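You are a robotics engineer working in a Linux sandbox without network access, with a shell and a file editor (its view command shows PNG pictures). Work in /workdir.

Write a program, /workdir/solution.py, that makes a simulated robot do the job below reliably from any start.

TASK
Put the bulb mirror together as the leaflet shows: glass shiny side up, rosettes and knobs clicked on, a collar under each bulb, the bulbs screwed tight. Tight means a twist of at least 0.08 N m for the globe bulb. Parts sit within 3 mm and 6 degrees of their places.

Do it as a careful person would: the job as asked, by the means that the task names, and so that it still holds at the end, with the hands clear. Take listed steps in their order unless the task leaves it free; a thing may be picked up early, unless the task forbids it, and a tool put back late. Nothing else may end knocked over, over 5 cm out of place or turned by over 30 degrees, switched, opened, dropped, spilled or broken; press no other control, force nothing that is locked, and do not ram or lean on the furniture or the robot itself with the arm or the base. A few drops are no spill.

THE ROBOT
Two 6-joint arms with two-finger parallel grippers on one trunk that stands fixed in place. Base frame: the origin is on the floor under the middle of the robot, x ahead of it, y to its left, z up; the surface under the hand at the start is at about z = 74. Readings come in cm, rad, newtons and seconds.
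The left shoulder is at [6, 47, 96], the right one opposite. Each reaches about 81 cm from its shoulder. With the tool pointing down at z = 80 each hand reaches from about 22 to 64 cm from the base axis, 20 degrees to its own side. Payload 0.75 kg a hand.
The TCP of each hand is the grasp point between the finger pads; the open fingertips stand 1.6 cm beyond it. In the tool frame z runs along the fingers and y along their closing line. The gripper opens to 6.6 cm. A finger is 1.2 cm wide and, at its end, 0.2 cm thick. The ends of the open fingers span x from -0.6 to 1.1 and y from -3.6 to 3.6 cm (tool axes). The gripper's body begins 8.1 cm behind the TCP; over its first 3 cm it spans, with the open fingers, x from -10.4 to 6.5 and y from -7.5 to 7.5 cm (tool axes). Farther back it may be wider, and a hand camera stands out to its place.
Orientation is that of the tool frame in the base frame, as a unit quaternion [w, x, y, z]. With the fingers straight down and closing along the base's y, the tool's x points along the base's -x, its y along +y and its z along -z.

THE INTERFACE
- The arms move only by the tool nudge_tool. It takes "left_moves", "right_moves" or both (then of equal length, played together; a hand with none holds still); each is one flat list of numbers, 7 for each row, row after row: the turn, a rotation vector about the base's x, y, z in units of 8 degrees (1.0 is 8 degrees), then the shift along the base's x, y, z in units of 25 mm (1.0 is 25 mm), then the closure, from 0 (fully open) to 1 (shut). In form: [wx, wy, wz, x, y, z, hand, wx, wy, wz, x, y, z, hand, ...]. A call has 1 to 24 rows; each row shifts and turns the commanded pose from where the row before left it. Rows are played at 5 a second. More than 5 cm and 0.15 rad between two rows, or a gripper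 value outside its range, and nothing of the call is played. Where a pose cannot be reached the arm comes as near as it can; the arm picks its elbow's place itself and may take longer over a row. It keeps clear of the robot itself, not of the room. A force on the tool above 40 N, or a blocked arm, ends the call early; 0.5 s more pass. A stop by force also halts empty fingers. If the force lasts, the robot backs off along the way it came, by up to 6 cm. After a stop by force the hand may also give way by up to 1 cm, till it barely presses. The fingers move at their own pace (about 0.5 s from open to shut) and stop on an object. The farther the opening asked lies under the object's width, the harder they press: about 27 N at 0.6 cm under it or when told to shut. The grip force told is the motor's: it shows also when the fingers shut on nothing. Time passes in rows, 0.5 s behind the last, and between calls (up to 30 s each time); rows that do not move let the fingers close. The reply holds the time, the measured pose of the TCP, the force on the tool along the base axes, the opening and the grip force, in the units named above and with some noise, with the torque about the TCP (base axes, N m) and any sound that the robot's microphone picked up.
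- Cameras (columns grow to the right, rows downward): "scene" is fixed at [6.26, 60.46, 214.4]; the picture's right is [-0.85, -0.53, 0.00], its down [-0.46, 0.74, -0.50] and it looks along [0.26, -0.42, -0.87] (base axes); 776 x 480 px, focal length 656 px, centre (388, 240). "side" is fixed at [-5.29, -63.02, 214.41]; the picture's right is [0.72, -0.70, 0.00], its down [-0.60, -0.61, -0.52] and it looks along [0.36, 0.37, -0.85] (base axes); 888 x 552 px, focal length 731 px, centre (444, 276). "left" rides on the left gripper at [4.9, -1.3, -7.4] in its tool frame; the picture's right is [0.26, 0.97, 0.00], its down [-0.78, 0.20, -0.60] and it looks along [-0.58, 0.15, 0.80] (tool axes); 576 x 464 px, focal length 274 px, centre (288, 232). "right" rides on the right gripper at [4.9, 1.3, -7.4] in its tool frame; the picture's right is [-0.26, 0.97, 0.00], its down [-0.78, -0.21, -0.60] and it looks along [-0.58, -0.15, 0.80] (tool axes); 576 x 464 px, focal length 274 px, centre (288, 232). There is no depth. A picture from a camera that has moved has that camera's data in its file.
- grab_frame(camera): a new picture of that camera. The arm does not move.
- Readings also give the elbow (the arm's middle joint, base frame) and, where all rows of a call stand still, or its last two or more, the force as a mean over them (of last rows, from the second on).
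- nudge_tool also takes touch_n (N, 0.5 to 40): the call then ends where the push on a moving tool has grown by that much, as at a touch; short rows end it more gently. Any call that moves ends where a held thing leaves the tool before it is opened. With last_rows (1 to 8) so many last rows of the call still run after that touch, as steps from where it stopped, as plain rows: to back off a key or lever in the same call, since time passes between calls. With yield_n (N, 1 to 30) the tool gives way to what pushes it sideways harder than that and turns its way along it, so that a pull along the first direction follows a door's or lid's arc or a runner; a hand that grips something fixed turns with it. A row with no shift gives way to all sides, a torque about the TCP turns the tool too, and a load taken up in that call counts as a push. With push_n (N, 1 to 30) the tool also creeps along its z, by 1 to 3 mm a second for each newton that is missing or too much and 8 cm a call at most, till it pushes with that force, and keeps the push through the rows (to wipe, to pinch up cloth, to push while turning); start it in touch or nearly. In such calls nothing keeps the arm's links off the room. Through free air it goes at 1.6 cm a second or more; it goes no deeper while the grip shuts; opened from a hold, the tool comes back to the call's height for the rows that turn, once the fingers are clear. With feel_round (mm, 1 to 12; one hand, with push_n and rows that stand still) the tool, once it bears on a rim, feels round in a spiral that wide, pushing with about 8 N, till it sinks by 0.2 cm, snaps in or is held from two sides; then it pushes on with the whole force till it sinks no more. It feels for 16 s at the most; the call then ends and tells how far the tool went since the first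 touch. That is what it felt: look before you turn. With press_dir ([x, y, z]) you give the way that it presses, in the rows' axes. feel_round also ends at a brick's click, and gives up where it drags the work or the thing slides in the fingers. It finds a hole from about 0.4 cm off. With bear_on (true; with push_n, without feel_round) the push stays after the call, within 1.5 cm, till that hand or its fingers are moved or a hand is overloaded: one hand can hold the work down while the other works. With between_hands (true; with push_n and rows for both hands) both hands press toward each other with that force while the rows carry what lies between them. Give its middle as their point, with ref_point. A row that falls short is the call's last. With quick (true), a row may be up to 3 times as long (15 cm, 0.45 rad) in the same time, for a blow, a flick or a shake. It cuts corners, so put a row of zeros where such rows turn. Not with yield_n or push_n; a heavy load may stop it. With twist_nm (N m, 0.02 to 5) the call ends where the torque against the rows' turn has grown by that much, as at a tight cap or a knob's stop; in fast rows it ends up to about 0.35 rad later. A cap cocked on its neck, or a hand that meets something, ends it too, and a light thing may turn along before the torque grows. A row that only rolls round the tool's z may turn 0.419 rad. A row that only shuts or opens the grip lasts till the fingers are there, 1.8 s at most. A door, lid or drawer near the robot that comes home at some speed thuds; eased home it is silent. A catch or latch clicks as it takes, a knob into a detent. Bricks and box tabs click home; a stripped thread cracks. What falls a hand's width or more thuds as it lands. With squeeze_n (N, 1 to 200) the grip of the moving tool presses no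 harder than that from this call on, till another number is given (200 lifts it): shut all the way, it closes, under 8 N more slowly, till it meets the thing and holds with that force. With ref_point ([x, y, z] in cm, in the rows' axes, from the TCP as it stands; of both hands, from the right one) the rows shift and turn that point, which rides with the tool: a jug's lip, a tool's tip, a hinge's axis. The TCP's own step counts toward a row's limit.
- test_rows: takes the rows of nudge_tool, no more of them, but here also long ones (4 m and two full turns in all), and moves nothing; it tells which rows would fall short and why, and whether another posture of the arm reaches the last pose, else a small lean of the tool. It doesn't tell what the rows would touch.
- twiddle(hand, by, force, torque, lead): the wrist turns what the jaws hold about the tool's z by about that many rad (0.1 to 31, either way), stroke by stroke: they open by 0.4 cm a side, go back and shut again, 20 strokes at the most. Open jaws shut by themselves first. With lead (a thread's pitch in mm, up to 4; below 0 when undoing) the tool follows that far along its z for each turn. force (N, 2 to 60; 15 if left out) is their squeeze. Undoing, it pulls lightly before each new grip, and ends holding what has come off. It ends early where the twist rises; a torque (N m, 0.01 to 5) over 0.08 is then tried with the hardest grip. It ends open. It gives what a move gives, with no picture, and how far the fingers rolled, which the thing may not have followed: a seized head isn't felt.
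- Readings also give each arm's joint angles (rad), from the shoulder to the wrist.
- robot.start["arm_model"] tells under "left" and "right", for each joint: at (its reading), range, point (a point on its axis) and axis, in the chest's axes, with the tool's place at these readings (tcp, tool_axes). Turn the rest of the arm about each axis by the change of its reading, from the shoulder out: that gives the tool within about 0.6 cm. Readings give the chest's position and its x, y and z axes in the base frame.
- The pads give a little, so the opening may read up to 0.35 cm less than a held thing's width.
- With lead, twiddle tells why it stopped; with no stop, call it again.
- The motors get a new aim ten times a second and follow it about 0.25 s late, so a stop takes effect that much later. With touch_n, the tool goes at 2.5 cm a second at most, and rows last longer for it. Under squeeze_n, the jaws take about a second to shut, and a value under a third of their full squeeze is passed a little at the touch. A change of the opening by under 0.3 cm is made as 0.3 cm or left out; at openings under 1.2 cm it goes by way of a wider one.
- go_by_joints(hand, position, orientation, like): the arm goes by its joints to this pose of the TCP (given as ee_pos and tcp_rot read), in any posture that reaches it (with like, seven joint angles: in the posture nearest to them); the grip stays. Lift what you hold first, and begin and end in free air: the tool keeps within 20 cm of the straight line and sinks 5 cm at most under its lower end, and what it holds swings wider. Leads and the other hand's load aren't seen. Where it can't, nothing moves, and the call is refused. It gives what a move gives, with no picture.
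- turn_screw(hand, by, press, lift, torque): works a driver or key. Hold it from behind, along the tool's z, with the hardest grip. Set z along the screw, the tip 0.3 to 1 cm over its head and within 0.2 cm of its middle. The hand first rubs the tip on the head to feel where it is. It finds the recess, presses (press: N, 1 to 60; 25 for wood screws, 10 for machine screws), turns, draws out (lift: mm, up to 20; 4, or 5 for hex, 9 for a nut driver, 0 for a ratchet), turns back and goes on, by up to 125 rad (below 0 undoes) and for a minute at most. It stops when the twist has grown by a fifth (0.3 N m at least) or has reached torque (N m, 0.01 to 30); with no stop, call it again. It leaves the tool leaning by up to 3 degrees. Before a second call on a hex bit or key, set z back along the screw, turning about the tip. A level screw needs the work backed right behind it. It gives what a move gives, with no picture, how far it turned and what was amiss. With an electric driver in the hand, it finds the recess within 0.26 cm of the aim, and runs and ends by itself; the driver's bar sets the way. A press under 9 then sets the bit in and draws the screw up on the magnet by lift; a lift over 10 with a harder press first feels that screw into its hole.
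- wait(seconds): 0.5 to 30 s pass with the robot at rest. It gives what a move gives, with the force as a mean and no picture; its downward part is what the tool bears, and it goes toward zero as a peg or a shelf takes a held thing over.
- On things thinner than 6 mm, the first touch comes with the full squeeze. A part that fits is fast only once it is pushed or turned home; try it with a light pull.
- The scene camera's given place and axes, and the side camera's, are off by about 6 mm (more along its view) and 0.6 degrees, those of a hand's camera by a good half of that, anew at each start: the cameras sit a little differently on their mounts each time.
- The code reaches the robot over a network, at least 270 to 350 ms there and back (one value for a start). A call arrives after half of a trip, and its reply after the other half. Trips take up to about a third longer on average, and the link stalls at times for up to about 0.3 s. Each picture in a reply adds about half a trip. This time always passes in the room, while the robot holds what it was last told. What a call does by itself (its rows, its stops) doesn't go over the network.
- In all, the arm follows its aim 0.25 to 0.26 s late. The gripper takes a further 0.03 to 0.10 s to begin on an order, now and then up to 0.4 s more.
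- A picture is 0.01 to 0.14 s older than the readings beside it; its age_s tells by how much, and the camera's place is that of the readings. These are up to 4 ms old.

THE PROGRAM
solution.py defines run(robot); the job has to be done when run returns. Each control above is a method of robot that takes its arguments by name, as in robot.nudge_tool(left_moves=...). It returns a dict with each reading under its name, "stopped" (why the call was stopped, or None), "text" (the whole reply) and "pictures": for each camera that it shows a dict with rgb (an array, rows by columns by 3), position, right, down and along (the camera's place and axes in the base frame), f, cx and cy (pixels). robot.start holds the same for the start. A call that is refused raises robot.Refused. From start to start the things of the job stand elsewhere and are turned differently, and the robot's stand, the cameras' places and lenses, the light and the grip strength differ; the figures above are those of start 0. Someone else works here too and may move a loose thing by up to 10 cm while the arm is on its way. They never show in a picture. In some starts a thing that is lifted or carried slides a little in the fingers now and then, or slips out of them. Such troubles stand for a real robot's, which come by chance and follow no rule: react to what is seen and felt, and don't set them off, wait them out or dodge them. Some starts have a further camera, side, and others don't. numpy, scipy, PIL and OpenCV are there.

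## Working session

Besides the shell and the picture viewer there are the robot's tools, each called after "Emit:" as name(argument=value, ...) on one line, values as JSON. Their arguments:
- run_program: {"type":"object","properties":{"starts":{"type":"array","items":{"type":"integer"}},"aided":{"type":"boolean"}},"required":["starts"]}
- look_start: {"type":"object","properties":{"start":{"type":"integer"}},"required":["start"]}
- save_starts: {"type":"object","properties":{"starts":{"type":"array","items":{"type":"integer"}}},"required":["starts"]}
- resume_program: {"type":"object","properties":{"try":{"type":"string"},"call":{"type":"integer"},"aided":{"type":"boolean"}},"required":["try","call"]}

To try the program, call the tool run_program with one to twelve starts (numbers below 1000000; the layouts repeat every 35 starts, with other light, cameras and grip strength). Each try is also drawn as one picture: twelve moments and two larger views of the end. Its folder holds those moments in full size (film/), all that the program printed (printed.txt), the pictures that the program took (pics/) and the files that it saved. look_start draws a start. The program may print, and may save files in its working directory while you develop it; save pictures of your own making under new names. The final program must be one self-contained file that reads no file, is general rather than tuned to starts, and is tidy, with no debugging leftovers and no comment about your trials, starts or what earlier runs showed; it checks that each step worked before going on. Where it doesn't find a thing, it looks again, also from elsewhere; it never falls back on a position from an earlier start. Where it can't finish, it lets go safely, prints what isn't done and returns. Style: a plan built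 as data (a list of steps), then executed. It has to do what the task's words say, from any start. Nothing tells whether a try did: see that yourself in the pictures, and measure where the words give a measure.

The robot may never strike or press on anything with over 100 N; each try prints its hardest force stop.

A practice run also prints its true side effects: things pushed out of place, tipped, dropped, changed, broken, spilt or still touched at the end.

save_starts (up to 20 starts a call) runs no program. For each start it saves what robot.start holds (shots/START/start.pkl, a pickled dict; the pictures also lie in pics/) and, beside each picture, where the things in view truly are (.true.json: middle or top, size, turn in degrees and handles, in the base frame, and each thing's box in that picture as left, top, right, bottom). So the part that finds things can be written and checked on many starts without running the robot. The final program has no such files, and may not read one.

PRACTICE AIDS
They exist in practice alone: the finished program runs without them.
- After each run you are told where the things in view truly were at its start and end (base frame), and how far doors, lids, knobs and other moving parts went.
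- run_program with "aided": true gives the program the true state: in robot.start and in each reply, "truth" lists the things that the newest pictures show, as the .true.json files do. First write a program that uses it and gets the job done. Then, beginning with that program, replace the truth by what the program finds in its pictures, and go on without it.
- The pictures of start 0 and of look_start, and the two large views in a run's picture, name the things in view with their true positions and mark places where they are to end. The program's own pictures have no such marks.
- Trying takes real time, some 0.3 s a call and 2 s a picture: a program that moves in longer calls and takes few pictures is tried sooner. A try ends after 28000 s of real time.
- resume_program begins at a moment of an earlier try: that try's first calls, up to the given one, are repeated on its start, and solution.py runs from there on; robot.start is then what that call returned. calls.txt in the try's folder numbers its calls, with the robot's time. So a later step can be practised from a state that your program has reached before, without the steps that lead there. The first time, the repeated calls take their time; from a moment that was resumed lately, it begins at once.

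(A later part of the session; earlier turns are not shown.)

```bash
cd /workdir; cat dev/src/a_base.py dev/src/b_arm.py
```

```text
"""Assembles the bulb mirror: glass, rosettes, collars, bulbs and knobs, in the leaflet's order.

Lengths are in cm and angles in rad unless a name says otherwise. Both arms and all cameras are
calibrated against the mirror's frame, whose shape is known, and every later picture of the frame
refines that calibration.
"""
import itertools
from dataclasses import dataclass, field

import cv2
import numpy as np
from scipy.ndimage import map_coordinates
from scipy.spatial.transform import Rotation

cv2.setNumThreads(1)
DEG = np.pi / 180
UP = np.array([0.0, 0.0, 1.0])


class Trouble(Exception):
    """A step did not work out; the message says how."""


# ---------------------------------------------------------------- geometry

def norm(v):
    return float(np.linalg.norm(v))


def unit(v):
    return np.asarray(v, float) / max(norm(v), 1e-9)


def rot(vector):
    return cv2.Rodrigues(np.asarray(vector, float))[0]


def rot_y(a):
    c, s = np.cos(a), np.sin(a)
    return np.array([[c, 0, s], [0, 1, 0], [-s, 0, c]])


def rot_z(a):
    c, s = np.cos(a), np.sin(a)
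    return np.array([[c, -s, 0], [s, c, 0], [0, 0, 1]])


def turn_of(matrix):
    return Rotation.from_matrix(matrix).as_rotvec()


def angle_between(a, b):
    return float(np.arccos(np.clip(unit(a) @ unit(b), -1, 1)))


def wrap(a):
    return (a + np.pi) % (2 * np.pi) - np.pi


def heading(v):
    return float(np.arctan2(v[1], v[0]))


def level(azimuth):
    return np.array([np.cos(azimuth), np.sin(azimuth), 0.0])


def upright_to(axis):
    """The smallest rotation that takes the vertical to this axis."""
    cross = np.cross(UP, unit(axis))
    return rot((unit(cross) if norm(cross) > 1e-9 else np.array([1.0, 0, 0])) * angle_between(UP, axis))


def tool_axes(azimuth, lean=0.0, roll=0.0):
    """Fingers pointing down, their tips swung out by lean toward azimuth, then rolled."""
    return rot_z(azimuth) @ rot_y(np.pi - lean) @ rot_z(roll)


class Pose:
    """A place p and a rotation R."""

    def __init__(self, p=(0, 0, 0), R=np.eye(3)):
        self.p, self.R = np.array(p, float), np.array(R, float)

    def __matmul__(self, other):
        return Pose(self.p + self.R @ other.p, self.R @ other.R)

    def __call__(self, points):
        return np.asarray(points) @ self.R.T + self.p

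    def inverse(self):
        return Pose(-self.R.T @ self.p, self.R.T)

    def shifted(self, shift):
        return Pose(self.p + shift, self.R)

    def moved(self, step):
        return Pose(self.p + step[:3], rot(step[3:]) @ self.R)

    def step_to(self, other):
        return np.concatenate([other.p - self.p, turn_of(other.R @ self.R.T)])


def ring(radius, z, centre=(0, 0), count=32):
    a = np.linspace(0, 2 * np.pi, count, endpoint=False)
    return np.column_stack([centre[0] + radius * np.cos(a), centre[1] + radius * np.sin(a), np.full(count, z)])


def lathe(profile, centre=(0, 0), count=32):
    return np.vstack([ring(radius, z, centre, count) for radius, z in profile])


def box(xs, ys, zs):
    return np.array(list(itertools.product(xs, ys, zs)), float)


# ---------------------------------------------------------------- the kit's measures

TABLE_Z = 74.0
MAT_Z = 74.8
PLATE_Z = 77.22
PLATE_HALF = (14.5, 18.0)
SOCKET_Z, SOCKET_R = 79.4, 1.22
SOCKETS = [(u, v) for v in (14.8, -14.8) for u in (11.0, 2.5, -6.0)]
SEAT_Z, WALL_Z = 78.4, 78.8
GLASS_U, GLASS_HALF, GLASS_THICK, GLASS_RACK_Z = 2.5, 9.5, 0.4, 76.6
CORNERS = [(1, 1), (1, -1), (-1, 1), (-1, -1)]
PIN_OFFSET = 10.1
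PINS = [(GLASS_U + a * PIN_OFFSET, b * PIN_OFFSET) for a, b in CORNERS]
SHAFTS = {"white knob": (-12.0, 4.5), "orange knob": (-12.0, -4.5)}

RACK_RAILS = [box((-5.7, 5.7), (y - .5, y + .5), (MAT_Z, GLASS_RACK_Z)) for y in (-4.8, 4.8)]
GLOBE_Z, GLOBE_R, THREAD_PITCH = 5.45, 2.25, .3
GLOBE_PROFILE = [(GLOBE_R * np.cos(a), GLOBE_Z + GLOBE_R * np.sin(a)) for a in np.linspace(-90, 90, 17) * DEG]


class Kind:
    """A turned part: convex pieces given as (radius, height) profiles, and the shade in which it stands out."""

    def __init__(self, name, shade, pieces, middle, grip_z):
        self.name, self.shade, self.grip_z = name, shade, grip_z
        self.solids = [lathe(piece) for piece in pieces]
        self.radius, self.height = np.vstack(pieces).max(0)
        self.rim = ring(*pieces[0][1], count=48) if pieces[0] is not GLOBE_PROFILE else np.zeros((0, 3))
        self.middle = np.array([0, 0, middle])
        self.ball = self.radius if pieces[0] is GLOBE_PROFILE else (self.radius + np.hypot(self.radius, middle)) / 2


BULB = Kind("bulb", "white", [GLOBE_PROFILE, [(.77, 2.05), (1.83, 4.2)], [(.25, 0), (.61, .5), (.62, 2.05)]], GLOBE_Z, GLOBE_Z)
GLOBE = Kind("globe", "white", [GLOBE_PROFILE], GLOBE_Z, GLOBE_Z)
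COLLAR = Kind("collar", "gold", [[(2.05, 0), (2.05, 2.2)]], 1.1, 1.3)
ROSETTE = Kind("rosette", "gold", [[(1.5, 0), (1.5, .88), (1.1, 1.16), (.6, 1.34), (.1, 1.4)]], .65, .55)
WHITE_KNOB = Kind("white knob", "white", [[(1.39, 0), (1.39, 1.8)]], .9, .95)
ORANGE_KNOB = Kind("orange knob", "orange", [[(1.39, 0), (1.39, 1.8)]], .9, .95)
STAND = Kind("stand", "brown", [[(1.38, 0), (1.38, 1.8)]], .9, 0)


@dataclass(eq=False)
class Part:
    kind: Kind
    pose: Pose
    match: float = 0.0

    @property
    def centre(self):
        return self.pose(self.kind.middle)

    @property
    def axis(self):
        return self.pose.R[:, 2]

    @property
    def solids(self):
        return [self.pose(solid) for solid in self.kind.solids]


def part_at(kind, centre, axis=UP):
    return Part(kind, Pose(centre - unit(axis) * kind.middle[2], upright_to(axis)))

# ---------------------------------------------------------------- the arms

JOINTS = [0, 1, 3, 4, 5, 6]
ELBOW_CRANK = 0.1974
OPENING = 6.6
SLACK = np.array([6.5, 12.0, 7.0, 3.5, 3.0, 4.0]) / 1000
GIVE_PER_NM = np.array([12.0, 4.0, 5.0, 12.0, 6.0, 20.0]) / 1000
SAG_PER_NM = np.array([0.0, 2.6, 2.7, 0.0, 4.0, 0.0]) / 1000


class Arm:
    """Kinematics and motion of one arm. Joint angles are those of a right arm; a left one is mirrored."""

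    def __init__(self, robot, name):
        self.robot, self.name = robot, name
        model = robot.start["arm_model"][name]
        points = np.array(model["point"])
        self.side = 1 if name == "left" else -1
        self.mirror = np.array([-self.side, 1, 1, -self.side, 1, -self.side])
        self.shoulder = points[1] + robot.start["chest position"]
        self.upper, self.fore = norm(points[3] - points[1]), norm(points[5] - points[3])
        self.hand = norm(np.array(model["tcp"]) - points[5])
        self.limits = np.array(model["range"])[JOINTS]
        self.errors = np.zeros(21)
        self.closure = 0.0
        self.read(robot.start)
        self.command = self.joints.copy()
        self.bias = -self.sag(self.joints)

    def read(self, reply):
        quaternion = np.roll(reply[self.name + "_tcp_rot"], -1)
        self.reading = Pose(reply[self.name + "_ee_pos"], Rotation.from_quat(quaternion).as_matrix())
        self.joints = np.array(reply[self.name + "_joint angles"])[JOINTS] * self.mirror
        for _ in range(2):
            miss = self.forward(self.joints).step_to(self.reading) / [.02, .02, .02, .001, .001, .001]
            rate = self.jacobian(self.joints) / np.array([.02, .02, .02, .001, .001, .001])[:, None]
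            self.joints = self.joints + np.linalg.solve(rate.T @ rate + np.eye(6) / .003 ** 2, rate.T @ miss)
        self.width = reply[self.name + "_width"]
        self.force = np.array(reply.get(self.name + "_mean force", reply[self.name + "_ft_force"]))
        self.reply = reply

    def links(self, q):
        """Elbow, wrist, the forearm's axes and the tool's axes at these joint angles."""
        waist = rot_z(q[0])
        elbow = self.shoulder + waist @ rot_y(q[1] + ELBOW_CRANK)[:, 2] * self.upper
        forearm = waist @ rot_y(q[1] + q[2]) @ rot_z(q[3])
        return elbow, elbow + forearm[:, 2] * self.fore, forearm, forearm @ rot_y(q[4]) @ rot_z(q[5])

    def forward(self, q):
        _, wrist, _, R = self.links(q)
        return Pose(wrist + R[:, 2] * self.hand, R)

    def jacobian(self, q):
        elbow, wrist, forearm, R = self.links(q)
        across = rot_z(q[0])[:, 1]
        axes = np.array([UP, across, across, forearm[:, 2], forearm[:, 1], R[:, 2]])
        levers = wrist + R[:, 2] * self.hand - np.array([self.shoulder, self.shoulder, elbow, wrist, wrist, wrist])
        return np.vstack([np.cross(axes, levers).T, axes.T])

    def inverse(self, pose):
        """Joint angles for a pose, in both postures of the wrist."""
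        wrist = pose.p - pose.R[:, 2] * self.hand - self.shoulder
        cosine = (wrist @ wrist - self.upper ** 2 - self.fore ** 2) / (2 * self.upper * self.fore)
        if abs(cosine) > 1:
            return []
        bend = np.arccos(cosine)
        pitch = np.arctan2(np.hypot(*wrist[:2]), wrist[2]) \
            - np.arctan2(self.fore * np.sin(bend), self.upper + self.fore * cosine)
        M = (rot_z(heading(wrist)) @ rot_y(pitch + bend)).T @ pose.R
        q = np.array([heading(wrist), pitch - ELBOW_CRANK, bend + ELBOW_CRANK, np.arctan2(M[1, 2], M[0, 2]),
                      np.arccos(np.clip(M[2, 2], -1, 1)), np.arctan2(M[2, 1], -M[2, 0])])
        return [q, np.concatenate([q[:3], [wrap(q[3] + np.pi), -q[4], wrap(q[5] + np.pi)]])]

    def weight_torques(self, q):
        """What the arm's own weight puts on its joints, in N m."""
        elbow, wrist, forearm, R = self.links(q)
        out = level(q[0])
        masses = np.array([(self.shoulder + elbow) / 2, (elbow + wrist) / 2, wrist + R[:, 2] * 7])
        hand_arm = np.cross(masses[2] - wrist, -UP)
        return 0.088 * np.array([0, (masses - self.shoulder).sum(0) @ out, (masses[1:] - elbow).sum(0) @ out,
                                 hand_arm @ forearm[:, 2], hand_arm @ forearm[:, 1], 0])

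    def sag(self, q):
        return -SAG_PER_NM * self.weight_torques(q)

    def joint_errors(self, q, errors):
        return errors[:6] + np.array([0, errors[6], errors[7], errors[8], errors[8], 0]) * self.weight_torques(q)

    def base_error(self, errors):
        R = rot(errors[12:15])
        return Pose(self.shoulder + errors[9:12] - R @ self.shoulder, R)

    def true_pose(self, q, errors=None):
        """Where the tool really is when the motors read q."""
        errors = self.errors if errors is None else errors
        return self.base_error(errors) @ self.forward(q + self.joint_errors(q, errors))

    @property
    def pose(self):
        return self.true_pose(self.joints)

    def postures(self, pose):
        """All motor readings at which the tool really has this pose."""
        found = [q - self.joint_errors(q, self.errors) for q in self.inverse(self.base_error(self.errors).inverse() @ pose)]
        return [q for q in found if np.all(q > self.limits[:, 0] + .03) and np.all(q < self.limits[:, 1] - .03)
                and q[2] > ELBOW_CRANK + .15]

    def solve(self, pose, near=np.zeros(6)):
        return min(self.postures(pose), key=lambda q: abs(q - near)[3:] @ (2, 1, .5), default=None)

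    def call(self, control, **options):
        reply = getattr(self.robot, control)(**options)
        self.read(reply)
        return reply

    def rows(self, commands):
        """The rows that take the commanded pose through these joint commands."""
        poses = [self.forward(q) for q in (self.command, *commands)]
        steps = [a.step_to(b) for a, b in zip(poses, poses[1:])]
        return np.array([[*(step[3:] / (8 * DEG)), *(step[:3] / 2.5), self.closure] for step in steps])

    def resync(self):
        """After the robot has moved the commanded pose by itself, takes it to be where the arm rests."""
        self.command = self.joints + self.sag(self.joints)
        self.bias = np.zeros(6)

    def commands_for(self, path):
        """Joint commands for a dense list of joint angles, allowing for sag and friction, and the slack they end with."""
        slack = self.command - self.joints - self.sag(self.joints) - self.bias
        commands, anchor = [self.command], self.joints
        for q in path:
            gone = q - anchor
            moving = abs(gone) > .0004
            slack = np.where(moving, np.sign(gone) * SLACK * np.minimum(1, .5 + abs(gone) / .004), slack)
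            anchor = np.where(moving, q, anchor)
            command = q + self.sag(q) + self.bias + slack
            command[2] = max(command[2], ELBOW_CRANK + .08)
            commands.append(np.clip(command, self.limits[:, 0] + .005, self.limits[:, 1] - .005))
        return np.array(commands), slack

    def clock(self, commands, speed):
        """How many rows have passed at each of these commands."""
        poses = [self.forward(c) for c in commands]
        steps = np.array([a.step_to(b) for a, b in zip(poses, poses[1:])])
        cost = np.max([np.linalg.norm(steps[:, :3], axis=1) / (speed / 5),
                       np.linalg.norm(steps[:, 3:], axis=1) / min(.125, speed / 60),
                       abs(np.diff(commands, axis=0)).max(1) / .25], axis=0)
        return np.concatenate([[0], np.cumsum(cost + 1e-6)])

    def learn_bias(self, before, slack):
        tension = self.command - self.joints - self.sag(self.joints) - self.bias
        moved = (abs(self.joints - before) > .004) & (abs(slack) > .9 * SLACK)
        self.bias = self.bias + np.where(moved, .7 * (tension - slack), tension - np.clip(tension, -SLACK, SLACK))

    def follow(self, path, speed=20.0, **options):
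        return follow({self: path}, speed, **options)

    def line(self, start, end, near):
        """Joint angles along the straight way between two poses, or None if the arm cannot keep to it."""
        step = start.step_to(end)
        count = int(max(norm(step[:3]) / 1.5, norm(step[3:]) / .08)) + 1
        path = []
        for share in np.arange(1, count + 1) / count:
            q = self.solve(start.moved(step * share), near)
            if q is None or abs(q - near).max() > .7:
                return None
            path.append(q)
            near = q
        return path

    def move(self, *poses, speed=20.0, **options):
        path, start = [self.joints], self.pose
        for pose in poses:
            piece = self.line(start, pose, path[-1])
            if piece is None:
                raise Trouble(f"the {self.name} arm cannot reach {np.round(pose.p)}")
            path, start = path + piece, pose
        return self.follow(path[1:], speed, **options)

    def sweep(self, q, speed=20.0, **options):
        return self.follow(blend(self.joints, q), speed, **options)

    def creep(self, point, target, speed=4.0, **options):
        """Brings a point of the tool's frame to a target nearby with the three joints that do it most finely."""
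        q, path = self.joints.copy(), []
        start = self.pose(point)
        count = int(norm(target - start) / .25) + 1
        for share in np.arange(1, count + 1) / count:
            pose, rates = self.true_pose(q), self.jacobian(q)
            rates = rates[:3] + np.cross(rates[3:].T, pose.R @ point).T
            q[:3] += np.linalg.solve(rates[:, :3], start + (target - start) * share - pose(point))
            path.append(q.copy())
        return self.follow(path, speed, **options)

    def lean_on(self, point, force):
        """Adds this much force (N) at a point of the tool's frame to what the tool presses with."""
        rates = self.jacobian(self.joints)
        rates = rates[:3] + np.cross(rates[3:].T, self.pose.R @ point).T
        change = GIVE_PER_NM * (rates.T @ force) / 100
        rows = self.rows([self.command + change * share for share in (.5, 1)])
        self.command = self.command + change
        return play({self: rows})

    def jump(self, q):
        """Goes to these joint angles by the robot's own way through free air."""
        command = q + self.sag(q)
        pose, like = self.forward(command), np.zeros(7)
        like[JOINTS] = command * self.mirror
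        self.call("go_by_joints", hand=self.name, position=pose.p.tolist(), like=like.tolist(),
                  orientation=np.roll(Rotation.from_matrix(pose.R).as_quat(), 1).tolist())
        self.command, self.bias = command, np.zeros(6)

    def grip(self, width, squeeze=None):
        self.closure = float(np.clip(1 - width / OPENING, 0, 1))
        options = {} if squeeze is None else {"squeeze_n": squeeze}
        return play({self: self.rows([self.command] * (1 if squeeze is None else 3))}, **options)


def blend(start, end):
    """Joint angles in even steps between two postures."""
    return list(np.linspace(start, end, int(abs(end - start).max() / .05) + 2)[1:])


def play(rows, **options):
    """Plays rows on one arm or on both together and returns the last reply."""
    arms = list(rows)
    for first in range(0, len(rows[arms[0]]), 24):
        moves = {arm.name + "_moves": rows[arm][first:first + 24].ravel().tolist() for arm in arms}
        reply = arms[0].robot.nudge_tool(**moves, **options)
        for arm in arms:
            arm.read(reply)
        if reply["stopped"]:
            break
    return reply


def follow(paths, speed, loaded=False, **options):
    """Takes one arm, or both in step, along dense lists of joint angles."""
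    plans = {arm: (*arm.commands_for(path), arm.joints) for arm, path in paths.items()}
    clocks = {arm: arm.clock(plan[0], speed) for arm, plan in plans.items()}
    needed = max(clock[-1] for clock in clocks.values())
    shares = np.ones(int(np.ceil(needed)) + (2 if needed > 2.5 else 0))
    if len(shares) > 3:
        shares[[0, -2, -1]] = .55, .7, .3
    shares = np.cumsum(shares) / shares.sum()
    reply = play({arm: arm.rows(np.column_stack([np.interp(shares * clock[-1], clock, joint) for joint in plans[arm][0].T]))
                  for arm, clock in clocks.items()}, **options)
    for arm, (commands, slack, before) in plans.items():
        arm.command = commands[-1]
        if reply["stopped"] or options.get("push_n"):
            arm.resync()
        elif not loaded:
            arm.learn_bias(before, slack)
    return reply
```

```bash
cd /workdir; cat dev/src/c_vision.py
```

```text
# ---------------------------------------------------------------- pictures and outlines

FINGER = np.array([(.83, 0, 1.6), (-.14, 0, 1.6), (.83, .2, 1.6), (-.14, .2, 1.6), (1.68, 2.0, -2.5),
                   (1.9, .4, -3.7), (-2.5, .67, -5.0), (-2.5, 2.0, -5.0)])
FINGER_ROOT = box((-2.6, 3.0), (.4, 3.3), (-4.0, -6.6))


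def finger_solids(width):
    """Both fingers as convex solids in the tool's frame."""
    return [(shape + (0, width / 2, 0)) * (1, side, 1) for side in (1, -1) for shape in (FINGER, FINGER_ROOT)]


def ramp(values, nought, one):
    return np.clip((values - nought) / (one - nought), 0, 1)


class View:
    """A picture, with the pose of the camera that took it (x right, y down, z along)."""

    def __init__(self, picture):
        self.rgb = np.asarray(picture["rgb"])
        self.height, self.width = self.rgb.shape[:2]
        self.f, self.centre = picture["f"], np.array([picture["cx"], picture["cy"]]) - .5
        axes = np.column_stack([picture["right"], picture["down"], picture["along"]])
        self.told = Pose(picture["position"], Rotation.from_matrix(axes).as_matrix())
        self.pose = self.told
        self.tool = None
        self.hidden = np.zeros((self.height, self.width), np.uint8)
        self.colour = cv2.GaussianBlur(self.rgb.astype(np.float32), (0, 0), .7)
        self.white = self.colour.min(2)
        red, green, blue = cv2.split(self.colour)
        yellow, warm = (green - blue) / (green + blue + 12), (red - green) / (red + green + 12)
        redness = warm / np.maximum(yellow, .05)
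        gleam = ramp(green, 215, 245) * ramp(yellow, .03, .07)
        self.rich = 400 * np.maximum(yellow, .5 * gleam - .1)
        self.shades = {"white": self.white * ramp(yellow, .16, .06) * ramp(warm, .16, .06),
                       "gold": 160 * np.maximum(ramp(yellow, .17, .36), gleam) * ramp(redness, .62, .42),
                       "orange": 160 * ramp(yellow, .16, .32) * ramp(redness, .33, .45),
                       "brown": 160 * ramp(warm, .06, .18) * ramp(redness, .45, .65)}

    def project(self, points, pose=None):
        """Pixels and depths of points."""
        pose = pose or self.pose
        local = (np.asarray(points) - pose.p) @ pose.R
        return local[..., :2] / np.maximum(local[..., 2:], .3) * self.f + self.centre, local[..., 2]

    def ray(self, pixel):
        return unit(self.pose.R @ np.append((np.asarray(pixel) - self.centre) / self.f, 1))

    def on_level(self, pixel, z):
        ray = self.ray(pixel)
        return self.pose.p + ray * (z - self.pose.p[2]) / min(ray[2], -1e-3)

    def paint(self, canvas, points, value=1, pose=None):
        pixels, depth = self.project(points, pose)
        if depth.max() > 1:
            hull = cv2.convexHull(np.clip(pixels, -4000, 4000).astype(np.float32))
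            cv2.fillConvexPoly(canvas, (hull * 8).round().astype(np.int32), value, shift=3)

    def hide(self, solids, margin=4):
        """Marks what these solids cover as not to be used."""
        canvas = np.zeros_like(self.hidden)
        for solid in solids:
            self.paint(canvas, solid)
        self.hidden |= cv2.dilate(canvas, np.ones((2 * margin + 1,) * 2, np.uint8))

    def usable(self, pixels, border=3):
        inside = np.all((pixels > border) & (pixels < np.array([self.width, self.height]) - 1 - border), axis=-1)
        at = np.where(inside[..., None], pixels, 0).round().astype(int)
        return inside & (self.hidden[at[..., 1], at[..., 0]] == 0)

    def sample(self, image, pixels):
        shape = pixels.shape[:-1]
        flat = (pixels if pixels.ndim == 3 else pixels.reshape(1, -1, 2)).astype(np.float32)
        values = cv2.remap(image, flat[..., 0], flat[..., 1], cv2.INTER_LINEAR, borderMode=cv2.BORDER_REPLICATE)
        return values.reshape(shape + image.shape[2:])

    def from_above(self, image, z, xs, ys):
        """The picture spread over a level grid: rows follow xs and columns ys."""
        grid = np.stack([*np.meshgrid(xs, ys, indexing="ij"), np.full((len(xs), len(ys)), z)], -1)
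        pixels, depth = self.project(grid)
        return self.sample(image, pixels), self.usable(pixels) & (depth > 1)


def outline(view, camera, solids, holes=(), step=3.0):
    """Points along the outline of a union of convex solids and of holes: place, pixel and normal to the dark side."""
    hulls = []
    for index, solid in enumerate([*solids, *holes]):
        pixels, depth = view.project(solid, camera)
        if depth.min() > 2 and np.all(pixels.max(0) > 0) and np.all(pixels.min(0) < (view.width, view.height)):
            order = cv2.convexHull(pixels.astype(np.float32), returnPoints=False)[:, 0]
            corners = pixels[order]
            sides = np.roll(corners, -1, 0) - corners
            lengths = np.linalg.norm(sides, axis=1) + 1e-6
            normals = np.column_stack([sides[:, 1], -sides[:, 0]]) / lengths[:, None]
            hulls.append((index >= len(solids), solid[order], depth[order], corners, lengths, normals))
    found = [np.zeros((0, 7))]
    for hull in hulls:
        is_hole, points, depth, corners, lengths, normals = hull
        marks = np.concatenate([[0], np.cumsum(lengths)])
        along = np.arange(min(step, marks[-1]) / 2, marks[-1], min(step, marks[-1] / 12))
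        i = np.searchsorted(marks, along) - 1
        j, share = (i + 1) % len(points), (along - marks[i]) / lengths[i]
        pixels = corners[i] + (corners[j] - corners[i]) * share[:, None]
        share = share * depth[i] / (share * depth[i] + (1 - share) * depth[j])
        keep = view.usable(pixels)
        for other in hulls:
            near = np.all(other[3].min(0) < corners.max(0) + 2) and np.all(other[3].max(0) > corners.min(0) - 2)
            if near and other is not hull and not is_hole and not other[0]:
                keep &= ((pixels + 2 * normals[i]) @ other[5].T - (other[3] * other[5]).sum(1)).max(1) > 0
        found.append(np.column_stack([points[i] + (points[j] - points[i]) * share[:, None], pixels,
                                      normals[i] * (-1 if is_hole else 1)])[keep])
    found = np.vstack(found)
    return found[:, :3], found[:, 3:5], found[:, 5:]


def find_edges(view, image, pixels, normals, reach, cap=None):
    """How far along each normal the image falls most steeply, and by how much; cap limits it above its outer end."""
    steps = np.arange(-reach - 1.5, reach + 1.51, .5)
    profile = view.sample(image, pixels[:, None] + normals[:, None] * steps[:, None])
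    if cap:
        profile = np.minimum(profile, profile[:, -1:] + cap)
    fall, steps = profile[:, :-4] - profile[:, 4:], steps[2:-2]
    if fall.ndim == 3:
        fall = np.linalg.norm(fall, axis=2)
    best = (fall * np.exp(-.5 * (steps / reach) ** 2)).argmax(1).clip(1, len(steps) - 2)
    a, b, c = (fall[np.arange(len(best)), best + k] for k in (-1, 0, 1))
    return steps[best] + .5 * np.clip((a - c) / (2 * (a - 2 * b + c) - 1e-6), -1, 1), b


def pixel_rates(view, camera, points, normals):
    """How far each pixel moves along its normal when its point moves, per cm along the base axes."""
    local = (points - camera.p) @ camera.R
    rates = np.column_stack([normals, -(normals * local[:, :2]).sum(1) / local[:, 2]]) * view.f / local[:, 2:]
    return rates @ camera.R.T


@dataclass
class Fit:
    step: np.ndarray
    information: np.ndarray
    share: float
    count: int


def fit_pose(edges, spread, reaches, step=None, contrast=12.0, pixels_per_reach=1.0):
    """Finds the step (shift and turn) that brings a model onto the edges in pictures.

    edges(step, reach) gives, for points on the model's outline, their rates of moving with the step,
    how far off the edge lies and its strength. spread is the covariance of the step beforehand.
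    """
    step = np.zeros(len(spread)) if step is None else step
    prior = np.linalg.inv(spread)
    for reach in reaches:
        rates, offsets, strength = edges(step, reach)
        strong = strength > contrast
        if strong.sum() < 8:
            return Fit(step, np.zeros_like(prior), 0.0, 0)
        rates, offsets, change, scale = rates[strong], offsets[strong], np.zeros(len(step)), max(.45, reach * pixels_per_reach / 5)
        for width in (3 * scale, 2 * scale, scale, scale, scale):
            weights = 1 / (1 + ((offsets - rates @ change) / width) ** 2) / (1.5 * scale) ** 2
            information = rates.T @ (rates * weights[:, None])
            change = np.linalg.solve(information + prior, rates.T @ (weights * offsets) - prior @ step)
        step = step + change
    good = int((abs(offsets - rates @ change) < 1.0).sum())
    return Fit(step, information, good / len(strength), good)


def camera_edges(view, image, camera, model):
    """The edges function for moving a camera; model(camera) gives the outline that it should see."""
    def edges(step, reach):
        moved = camera.moved(step)
        points, pixels, normals = model(moved)
        if not len(points):
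            return np.zeros((0, 6)), np.zeros(0), np.zeros(0)
        rates = -pixel_rates(view, moved, points, normals)
        return np.hstack([rates, np.cross(points - moved.p, rates)]), *find_edges(view, image, pixels, normals, reach)
    return edges


def frame_solids():
    """The frame's white sockets, their holes and its seats, in the frame's own axes."""
    sockets = [lathe([(SOCKET_R, PLATE_Z), (SOCKET_R, SOCKET_Z)], at) for at in SOCKETS]
    holes = [ring(.7, SOCKET_Z - .14, at) for at in SOCKETS]
    whole, wall = (7.3, 10.52), (9.64, 10.52)
    blocks = [box(whole, whole, (PLATE_Z, SEAT_Z)), box(wall, whole, (SEAT_Z, WALL_Z)), box(whole, wall, (SEAT_Z, WALL_Z))]
    seats = [[block * (a, b, 1) + (GLASS_U, 0, 0) for block in blocks] for a, b in CORNERS]
    return sockets, holes, seats


SOCKET_SOLIDS, SOCKET_HOLES, SEAT_SOLIDS = frame_solids()
FRAME_MARKS = [[socket] for socket in SOCKET_SOLIDS] + SEAT_SOLIDS


def band_pass(image, fine, coarse):
    return cv2.GaussianBlur(image, (0, 0), fine) - cv2.GaussianBlur(image, (0, 0), coarse)


def find_frame(view):
    """The frame's x, y and turn from a fixed camera, by its pattern of sockets and seats on a dark plate."""
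    cell = .3
    xs, ys = np.arange(10, 90, cell), np.arange(-55, 55, cell)
    top, _ = view.from_above(view.white, SEAT_Z, xs, ys)
    us, vs = np.arange(-16, 16, cell), np.arange(-20, 20, cell)
    grid = np.stack(np.meshgrid(us, vs, indexing="ij"), -1)
    best = (0.0, None)
    for turn in np.arange(-20, 21, 2) * DEG:
        local = grid @ rot_z(turn)[:2, :2]
        u, v = local[..., 0], abs(local[..., 1])
        marks = (abs(abs(u - GLASS_U) - 8.9) < 1.7) & (abs(v - 8.9) < 1.7)
        for at in SOCKETS[:3]:
            marks |= np.hypot(u - at[0], v - at[1]) < 1.4
        plate = (abs(u) < PLATE_HALF[0] - 1) & (v < PLATE_HALF[1] - 1)
        pattern = (marks - marks[plate].mean()) * plate
        pattern = cv2.GaussianBlur(pattern.astype(np.float32), (0, 0), 1.5)
        scores = cv2.matchTemplate(top, pattern, cv2.TM_CCORR)
        i, j = np.unravel_index(scores.argmax(), scores.shape)
        if scores[i, j] > best[0]:
            best = (scores[i, j], np.array([xs[i] - us[0], ys[j] - vs[0], turn]))
    return best[1]


def catch_frame(view, camera, spread, reach):
    """A first step for a camera (in the frame's axes) whose pose is only roughly known."""
    shades = band_pass(view.white, 1.5, 7) * (view.hidden == 0)
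    margin = int(reach) + 40
    shades = np.pad(shades, margin)
    points, choices = [], []
    for solids in FRAME_MARKS:
        point = np.vstack(solids).mean(0)
        pixel, depth = view.project(point, camera)
        if depth < 5 or not view.usable(pixel):
            continue
        canvas = np.zeros((view.height, view.width), np.float32)
        for solid in solids:
            view.paint(canvas, solid, 1.0, camera)
        x, y = pixel.round().astype(int) + margin
        half = int(min(38, 4 * view.f / depth))
        pattern = band_pass(np.pad(canvas, margin)[y - half:y + half + 1, x - half:x + half + 1], 1.5, 7)
        span = half + int(reach)
        scores = cv2.matchTemplate(shades[y - span:y + span + 1, x - span:x + span + 1], pattern, cv2.TM_CCOEFF_NORMED)
        peaks = np.argwhere((scores >= cv2.dilate(scores, np.ones((9, 9)))) & (scores > .4))
        peaks = sorted(peaks, key=lambda at: -scores[tuple(at)])[:6]
        if peaks:
            points.append(point)
            choices.append(pixel + np.array(peaks)[:, ::-1] - int(reach))
    if len(points) < 3:
        return None
    points, prior = np.array(points), np.linalg.inv(spread)

    def solve(pairs, step):
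        at, wanted = points[[i for i, _ in pairs]], np.array([pixel for _, pixel in pairs])
        for _ in range(2):
            moved = camera.moved(step)
            both, normals = np.repeat(at, 2, 0), np.tile(np.eye(2), (len(at), 1))
            rates = -pixel_rates(view, moved, both, normals)
            rates = np.hstack([rates, np.cross(both - moved.p, rates)]) / 1.5
            miss = (wanted - view.project(at, moved)[0]).ravel() / 1.5
            step = step + np.linalg.solve(rates.T @ rates + prior, rates.T @ miss - prior @ step)
        return step

    def agreeing(step, within):
        pixels = view.project(points, camera.moved(step))[0]
        nearest = [options[np.linalg.norm(options - pixel, axis=1).argmin()] for options, pixel in zip(choices, pixels)]
        return [(i, nearest[i]) for i in range(len(points)) if norm(nearest[i] - pixels[i]) < within]

    best = (0.0, None)
    for i, j in itertools.combinations(range(len(points)), 2):
        if norm(points[i] - points[j]) < 15:
            continue
        for a, b in itertools.product(choices[i][:2], choices[j][:2]):
            step = solve([(i, a), (j, b)], np.zeros(6))
            for within in (9, 5):
                pairs = agreeing(step, within)
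                step = solve(pairs, step) if pairs else step
            score = len(agreeing(step, 3.5)) - .05 * step @ prior @ step
            if score > best[0]:
                best = (score, step)
    return best[1] if best[0] > 2.4 else None


def finger_outline(view, camera, width):
    """The straight edges of the two fingers, in the tool's frame."""
    points, normals = [], []
    for side in (1, -1):
        corners = (FINGER + (0, width / 2, 0)) * (1, side, 1)
        for a, b, count in ((1, 6, 30), (0, 1, 8), (4, 2, 20)):
            along = corners[a] + (corners[b] - corners[a]) * np.linspace(.15, .85, count)[:, None]
            ends = view.project(along[[0, -1]], camera)[0]
            way = unit(ends[1] - ends[0]) * side
            points.append(along)
            normals.append(np.tile([way[1], -way[0]], (count, 1)))
    points = np.vstack(points)
    return points, view.project(points, camera)[0], np.vstack(normals)
```

```bash
cd /workdir; cat dev/src/c_vision2.py dev/src/d_eyes.py
```

```text
# ---------------------------------------------------------------- finding parts

def roundness(views, kind, centres):
    """How much the pictures look like a part of this kind at each of these centres, from 0 to 1."""
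    angles = np.linspace(0, 2 * np.pi, 12, endpoint=False)
    total, weight = np.zeros(len(centres)), np.full(len(centres), .4)
    for view in views:
        pixels, depth = view.project(centres)
        seen = view.usable(pixels) & (depth > 5) & (depth < 45)
        if not seen.any():
            continue
        offset = (pixels[seen] - view.centre) / view.f
        slant = np.sqrt(1 + (offset ** 2).sum(1))[:, None, None]
        around = np.column_stack([np.cos(angles), np.sin(angles)])[None]
        spokes = (around + offset[:, None] * (around * offset[:, None]).sum(2, keepdims=True) / (1 + slant)) \
            * (kind.ball * view.f / depth[seen])[:, None, None]
        inner, outer = (pixels[seen, None] + spokes * share for share in (.72, 1.3))
        usable = view.usable(inner) & view.usable(outer)
        fall = view.sample(view.shades[kind.shade], inner) - view.sample(view.shades[kind.shade], outer)
        total[seen] += (np.clip(fall / 70, -.5, 1) * usable).mean(1)
        weight[seen] += usable.mean(1)
    return total / weight


def near_rim(view, part):
    """The stretch of a part's top rim that runs across it in the picture: places, pixels and normals."""
    points = part.pose(part.kind.rim)
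    pixels = view.project(points)[0]
    along = np.roll(pixels, -1, 0) - np.roll(pixels, 1, 0)
    normals = np.column_stack([along[:, 1], -along[:, 0]]) / (np.linalg.norm(along, axis=1, keepdims=True) + 1e-6)
    feet = part.pose(part.kind.rim * (1, 1, 0))
    facing = ((feet - part.pose.p) * (view.pose.p - feet)).sum(1) > 0
    keep = facing & (abs(((view.project(feet)[0] - pixels) * normals).sum(1)) > 2.5) & view.usable(pixels)
    return points[keep], pixels[keep], normals[keep]


def part_edges(view, part, slide, reach):
    """Points on a part's outline and rim, their normals, how far off their edges lie, and how strong those are."""
    span = max(1.5, reach * view.f / view.project(part.centre)[1])
    points, pixels, normals = outline(view, view.pose, part.solids)
    if not len(points):
        return points, normals, *np.zeros((3, 0))
    pixels = pixels + normals * slide[2]
    image = view.shades["white"] if part.kind.shade == "white" else view.rich
    offsets, strength = find_edges(view, image, pixels + slide[:2], normals, span, cap=90)
    if reach < .2:
        offsets += find_edges(view, view.colour, pixels + slide[:2] + normals * offsets[:, None], normals, 1)[0]
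    found = [(points, normals, np.ones(len(points)), offsets, strength)]
    if reach < .4 and len(part.kind.rim):
        points, pixels, normals = near_rim(view, part)
        if len(points):
            found.append((points, normals, np.zeros(len(points)),
                          *find_edges(view, view.colour, pixels + slide[:2], normals, span)))
    return [np.concatenate(column) for column in zip(*found)]


def fit_part(views, guess, shift=.6, tilt=.3, reaches=(.55, .3, .2, .12, .08), spread=None, wobble=.1, swell=.4):
    """Fits a part to the pictures, each of which may be off by about wobble. Reaches are in cm."""
    views = [view for view in views if in_sight(view, guess.centre)]
    start = Pose(guess.centre, guess.pose.R)
    scales = [view.f / view.project(guess.centre)[1] for view in views]
    covariance = np.diag(np.array([shift] * 3 + [tilt] * 3 + [x for s in scales for x in (wobble * s, wobble * s, swell)]) ** 2)
    if spread is not None:
        covariance[:6, :6] = spread

    def part_after(step):
        pose = start.moved(step[:6])
        return part_at(guess.kind, pose.p, pose.R[:, 2])

    def edges(step, reach):
        part, found = part_after(step), [(np.zeros((0, len(step))), np.zeros(0), np.zeros(0))]
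        for i, view in enumerate(views):
            points, normals, outer, offsets, strength = part_edges(view, part, step[6 + 3 * i:9 + 3 * i], reach)
            rates, own = pixel_rates(view, view.pose, points, normals), np.zeros((len(points), 3 * len(views)))
            own[:, 3 * i:3 * i + 3] = np.column_stack([normals, outer])
            found.append((np.hstack([rates, np.cross(points - part.centre, rates), own]), offsets, strength))
        return [np.concatenate(column) for column in zip(*found)]

    fit = fit_pose(edges, covariance, reaches, contrast=18, pixels_per_reach=np.mean(scales or [1]))
    part = part_after(fit.step)
    part.match = fit.share * min(1, fit.count / 25) * min(1, filling(views, part) / .6)
    return part


def in_sight(view, point):
    pixel, depth = view.project(point)
    return 3 < depth < 50 and np.all(pixel > 0) and np.all(pixel < (view.width, view.height))


def filling(views, part):
    """The share of the part's inside that has its shade in the pictures."""
    points, values = part.pose(ring(.8 * part.kind.radius, part.kind.middle[2] * (1 if part.kind in (BULB, GLOBE) else 1.7))), []
    for view in views:
        pixels = view.project(points)[0]
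        values += list(view.sample(view.shades[part.kind.shade], pixels)[view.usable(pixels)])
    return float(np.mean(ramp(np.array(values), 60, 130))) if values else 0.0


def bulb_axes(views, centre):
    """The likeliest axes of a bulb whose globe lies here."""
    if centre[2] > 79:
        return [UP]
    tilts = [t for t in np.arange(55, 116, 10) * DEG if centre[2] - GLOBE_Z * np.cos(t) > TABLE_Z - .3]
    azimuths = np.arange(0, 360, 8) * DEG
    axes = np.array([[level(a) * np.sin(t) + UP * np.cos(t) for a in azimuths] for t in tilts or [np.pi / 2]])
    necks = centre - axes[:, :, None] * np.array([2.6, 3.0, 3.4, 4.0, 4.6])[:, None]
    score = np.zeros(axes.shape[:2])
    for view in (view for view in views if in_sight(view, centre)):
        rays = necks - view.pose.p
        beside = np.cross(rays, axes[:, :, None])
        beside *= np.array([2.2, 1.9, 1.6, 1.3, 1.3])[:, None] / np.linalg.norm(beside, axis=-1, keepdims=True)
        clear = np.linalg.norm(np.cross(rays, centre - view.pose.p), axis=-1) / np.linalg.norm(rays, axis=-1) > GLOBE_R
        middle, *sides = (view.project(points.reshape(-1, 5, 3))[0] for points in (necks, necks + beside, necks - beside))
        shade = view.shades["white"]
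        inside = view.sample(shade, middle)
        fall = np.minimum(inside - sum(view.sample(shade, side) for side in sides) / 2 - 20, inside - (140, 140, 130, 105, 95))
        score += (np.clip(fall / 50, -1, 1) * view.usable(middle) * clear.reshape(-1, 5)).sum(1).reshape(score.shape)
    best = score.max(0)
    peaks = [i for i in np.argsort(-best) if best[i] >= best[np.arange(i - 3, i + 4) % len(best)].max()]
    return [axes[score[:, i].argmax(), i] for i in peaks[:3] if best[i] >= best.max() - 3]


def settle_on(views, kind, centre):
    """The best fit of a part near this centre."""
    if kind is not BULB:
        return fit_part(views, part_at(kind, centre), tilt=.02 if kind is STAND else .25)
    globe = fit_part(views, part_at(GLOBE, centre), shift=1.0, tilt=.01, reaches=(.6, .3))
    return max((fit_part(views, part_at(kind, globe.centre, axis), shift=.3, tilt=.02 if axis is UP else .2)
                for axis in bulb_axes(views, globe.centre)), key=lambda part: part.match)


def find_parts(views, kind, low, high, floors=(MAT_Z - .15,), most=8):
    """The parts of a kind that the pictures show between two corners on the table, best match first."""
    cell = .4
    xs, ys = np.arange(low[0], high[0], cell), np.arange(low[1], high[1], cell)
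    heights = [floor + (GLOBE_R if kind is BULB else kind.middle[2]) for floor in floors]
    peaks = []
    for z in heights + ([MAT_Z + GLOBE_Z] if kind is BULB else []):
        grid = np.stack([*np.meshgrid(xs, ys, indexing="ij"), np.full((len(xs), len(ys)), z)], -1)
        votes = np.vstack([roundness(views, kind, rows.reshape(-1, 3)).reshape(rows.shape[:2])
                           for rows in np.array_split(grid, len(xs) // 60 + 1)]).astype(np.float32)
        tops = (votes >= cv2.dilate(votes, np.ones((7, 7)))) & (votes > .22)
        peaks += zip(votes[tops], grid[tops])
    parts = []
    for _, centre in sorted(peaks, key=lambda peak: -peak[0])[:2 * most + 2]:
        if all(norm(centre - part.centre) > kind.radius for part in parts if part.match > .6):
            parts.append(settle_on(views, kind, centre))
    return distinct([part for part in parts if part.match > .3])


def distinct(parts):
    """Of parts that would overlap, keeps the one that matches best."""
    kept = []
    for part in sorted(parts, key=lambda part: -part.match):
        if all(norm(part.centre - other.centre) > .7 * (part.kind.radius + other.kind.radius) for other in kept):
            kept.append(part)
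    return kept


def glass_edges(view, pose):
    """Points along the edges of the glass that face the camera, with their pixels and normals; pose is at its middle."""
    along = np.arange(-GLASS_HALF + .6, GLASS_HALF - .5, .45)
    camera, points, ways = pose.inverse()(view.pose.p), [], []
    for quarter, face in itertools.product(range(4), (1, -1)):
        out, way = level(quarter * np.pi / 2), level((quarter + 1) * np.pi / 2)
        if camera @ out > GLASS_HALF + 2 or camera[2] * face > 0:
            points.append(out * GLASS_HALF + UP * face * GLASS_THICK / 2 + way * along[:, None])
            ways.append(np.tile(way, (len(along), 1)))
    points, ways = pose(np.vstack(points)), np.vstack(ways) @ pose.R.T
    (pixels, depth), ahead = view.project(points), view.project(points + .1 * ways)[0]
    normals = (ahead - pixels)[:, ::-1] * (1, -1) / (np.linalg.norm(ahead - pixels, axis=1, keepdims=True) + 1e-9)
    keep = view.usable(pixels) & (depth > 5)
    return points[keep], pixels[keep], normals[keep]


def fit_glass(views, guesses, spread, reaches=(6, 4, 2.5, 1.5, 1.5)):
    """The pose of the glass's middle that best fits the pictures, and the share of its edges found there."""
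    def fitted(guess):
        def edges(step, reach):
            pose, found = guess.moved(step), [(np.zeros((0, 6)), np.zeros(0), np.zeros(0))]
            for view in views:
                points, pixels, normals = glass_edges(view, pose)
                if len(points):
                    rates = pixel_rates(view, view.pose, points, normals)
                    found.append((np.hstack([rates, np.cross(points - pose.p, rates)]),
                                  *find_edges(view, view.colour, pixels, normals, reach)))
            return [np.concatenate(column) for column in zip(*found)]
        fit = fit_pose(edges, np.diag(np.array(spread) ** 2), reaches, contrast=14)
        return guess.moved(fit.step), fit.share * min(1, fit.count / 80)
    return max(map(fitted, guesses), key=lambda result: result[1])


def find_glass(views, low, high, z):
    """Poses at which a level glass with its top at this height would best fit the edges in the pictures."""
    cell = .2
    xs, ys = np.arange(low[0], high[0], cell), np.arange(low[1], high[1], cell)
    total, weight = np.zeros((2, len(xs), len(ys)), np.float32), np.full((len(xs), len(ys)), .7, np.float32)
    for view in views:
        top, seen = view.from_above(view.colour, z, xs, ys)
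        for axis in (0, 1):
            total[axis] += np.clip(np.linalg.norm(np.gradient(top, axis=axis), axis=2) / 15, 0, 1) * seen
        weight += seen
    slopes = [cv2.GaussianBlur(part / weight, (0, 0), .8) for part in total]
    grid = np.stack(np.meshgrid(*[np.arange(-13.6, 13.7, cell)] * 2, indexing="ij"), -1)
    found = []
    for turn in np.arange(-45, 45, 1.5) * DEG:
        local = abs(grid @ rot_z(turn)[:2, :2])
        sides = [(np.exp(-((local[..., i] - GLASS_HALF) / .25) ** 2) * (local[..., 1 - i] < GLASS_HALF)).astype(np.float32) for i in (0, 1)]
        scores = sum(cv2.matchTemplate(slope, side, cv2.TM_CCORR) for slope, side in zip(slopes, sides))
        i, j = np.unravel_index(scores.argmax(), scores.shape)
        found.append((scores[i, j], Pose((xs[i] + 13.6, ys[j] + 13.6, z - GLASS_THICK / 2), rot_z(turn))))
    return [pose for _, pose in sorted(found, key=lambda entry: -entry[0])[:3]]

# ---------------------------------------------------------------- calibration

ARM_SPREAD = np.array([*np.array([1, 1, 1, 3, 2, 3]) * DEG, *np.array([.06, .12, .4]) * DEG,
                       .3, .3, .3, *[.4 * DEG] * 3, .35, .35, .5, *[.4 * DEG] * 3])
PICTURE_SPREAD = np.diag(np.array([.025, .025, .025, .001, .001, .001]) ** 2)


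class Eyes:
    """Takes pictures and keeps a Kalman estimate of the frame's place and of both arms' errors."""

    def __init__(self, robot, arms):
        self.robot, self.arms = robot, arms
        self.state = np.zeros(45)
        self.spread = np.diag(np.concatenate([[2.0, 2.0, 2 * DEG], ARM_SPREAD, ARM_SPREAD]) ** 2)
        self.slots = {"left": slice(3, 24), "right": slice(24, 45)}
        self.mounts = {name: arm.reading.inverse() @ View(robot.start["pictures"][name]).told
                       for name, arm in arms.items()}
        self.covers = lambda: []

    @property
    def frame(self):
        return self.frame_at(self.state)

    @staticmethod
    def frame_at(state):
        return Pose((state[0], state[1], 0), rot_z(state[2]))

    def mount(self, name, state=None):
        return self.mounts[name].moved((self.state if state is None else state)[self.slots[name]][15:])

    def doubt_frame(self, shift):
        self.spread[:3, :3] += np.diag([shift, shift, shift / 15]) ** 2

    def rates(self, predict, indices):
        pose = predict(self.state)
        rates = np.zeros((6, len(self.state)))
        for i in indices:
            state = self.state.copy()
            state[i] += 1e-4
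            rates[:, i] = pose.step_to(predict(state)) / 1e-4
        return rates

    def update(self, predict, indices, seen, noise):
        """Takes in that predict(state) was seen at a pose, with this covariance."""
        before = self.state
        for _ in range(2):
            rates = self.rates(predict, indices)
            gain = self.spread @ rates.T @ np.linalg.inv(rates @ self.spread @ rates.T + noise)
            self.state = before + gain @ (predict(self.state).step_to(seen) + rates @ (self.state - before))
        self.spread = self.spread - gain @ rates @ self.spread
        self.spread = (self.spread + self.spread.T) / 2
        for name, arm in self.arms.items():
            arm.errors = self.state[self.slots[name]]

    def measured(self, fit, start, spread):
        """The pose and covariance that the edges alone give, with the prior taken out again."""
        information = fit.information + np.linalg.inv(spread) * 1e-3
        noise = np.linalg.inv(information)
        return start.moved(fit.step + noise @ np.linalg.solve(spread, fit.step) * .999), noise

    def calibrate_mount(self, arm, views):
        """Finds how the camera sits on the hand from the fingers' edges; views are (view, opening) pairs."""
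        indices = range(self.slots[arm.name].start + 15, self.slots[arm.name].stop)
        start, spread = self.mount(arm.name), self.spread[np.ix_(indices, indices)]

        def edges_of(step, reach):
            parts = [camera_edges(view, view.colour.max(2), start,
                                  lambda camera: finger_outline(view, camera, width))(step, reach)
                     for view, width in views]
            return [np.concatenate(column) for column in zip(*parts)]

        fits = [fit_pose(edges_of, spread, (14, 10, 6, 4, 3, 2, 2), np.array([x, y, 0, 0, 0, 0]), 15)
                for x in (0, -.45, .45) for y in (0, -.45, .45)]
        fit = max(fits, key=lambda f: f.share)
        if fit.share > .6:
            seen, noise = self.measured(fit, start, spread)
            self.update(lambda state: self.mount(arm.name, state), indices, seen,
                        noise + np.diag([.03, .02, .04, .002, .002, .002]) ** 2)
        return fit.share > .6

    def grab(self, camera):
        return View(self.robot.grab_frame(camera=camera)["pictures"][camera])

    def look(self, arm, held=(), register=True):
        """A picture of a hand's camera, posed in the true world; held are solids in the tool's frame."""
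        view = self.grab(arm.name)
        name, slot, q = arm.name, self.slots[arm.name], arm.joints.copy()
        drift = arm.forward(q).inverse() @ view.told @ self.mounts[name].inverse()

        def predict(state):
            return self.frame_at(state).inverse() @ arm.true_pose(q, state[slot]) @ drift @ self.mount(name, state)

        def place(camera):
            view.pose = self.frame @ camera
            view.tool = view.pose @ self.mount(name).inverse()

        place(predict(self.state))
        view.hide([view.tool(solid) for solid in finger_solids(arm.width)])
        view.registered = 0
        if register:
            bare = view.hidden.copy()
            view.hide([view.tool(solid) for solid in held] + self.covers(view))
            self.register(view, predict, [0, 1, 2, *range(slot.start, slot.stop)], place)
            view.hidden = bare
        return view

    def register(self, view, predict, indices, place):
        start, rates = predict(self.state), self.rates(predict, indices)
        spread = rates @ self.spread @ rates.T + PICTURE_SPREAD
        edges = camera_edges(view, view.white, start, lambda camera: outline(
            view, camera, SOCKET_SOLIDS + sum(SEAT_SOLIDS, []), SOCKET_HOLES))
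        slopes = edges(np.zeros(6), 2)[0]
        if len(slopes) < 40:
            return
        doubt = np.sqrt(np.einsum("ij,jk,ik->i", slopes, spread, slopes)).mean()
        step = np.zeros(6) if doubt < 2.5 else catch_frame(view, start, spread, np.clip(4 * doubt, 15, 70))
        if step is None:
            return
        fit = fit_pose(edges, spread, (5, 3, 2, 2), step)
        view.fit = fit
        if fit.share < .68 or fit.count < 30:
            return
        seen, noise = self.measured(fit, start, spread)
        self.update(predict, indices, seen, noise + PICTURE_SPREAD)
        place(start.moved(fit.step))
        view.registered = fit.count
```

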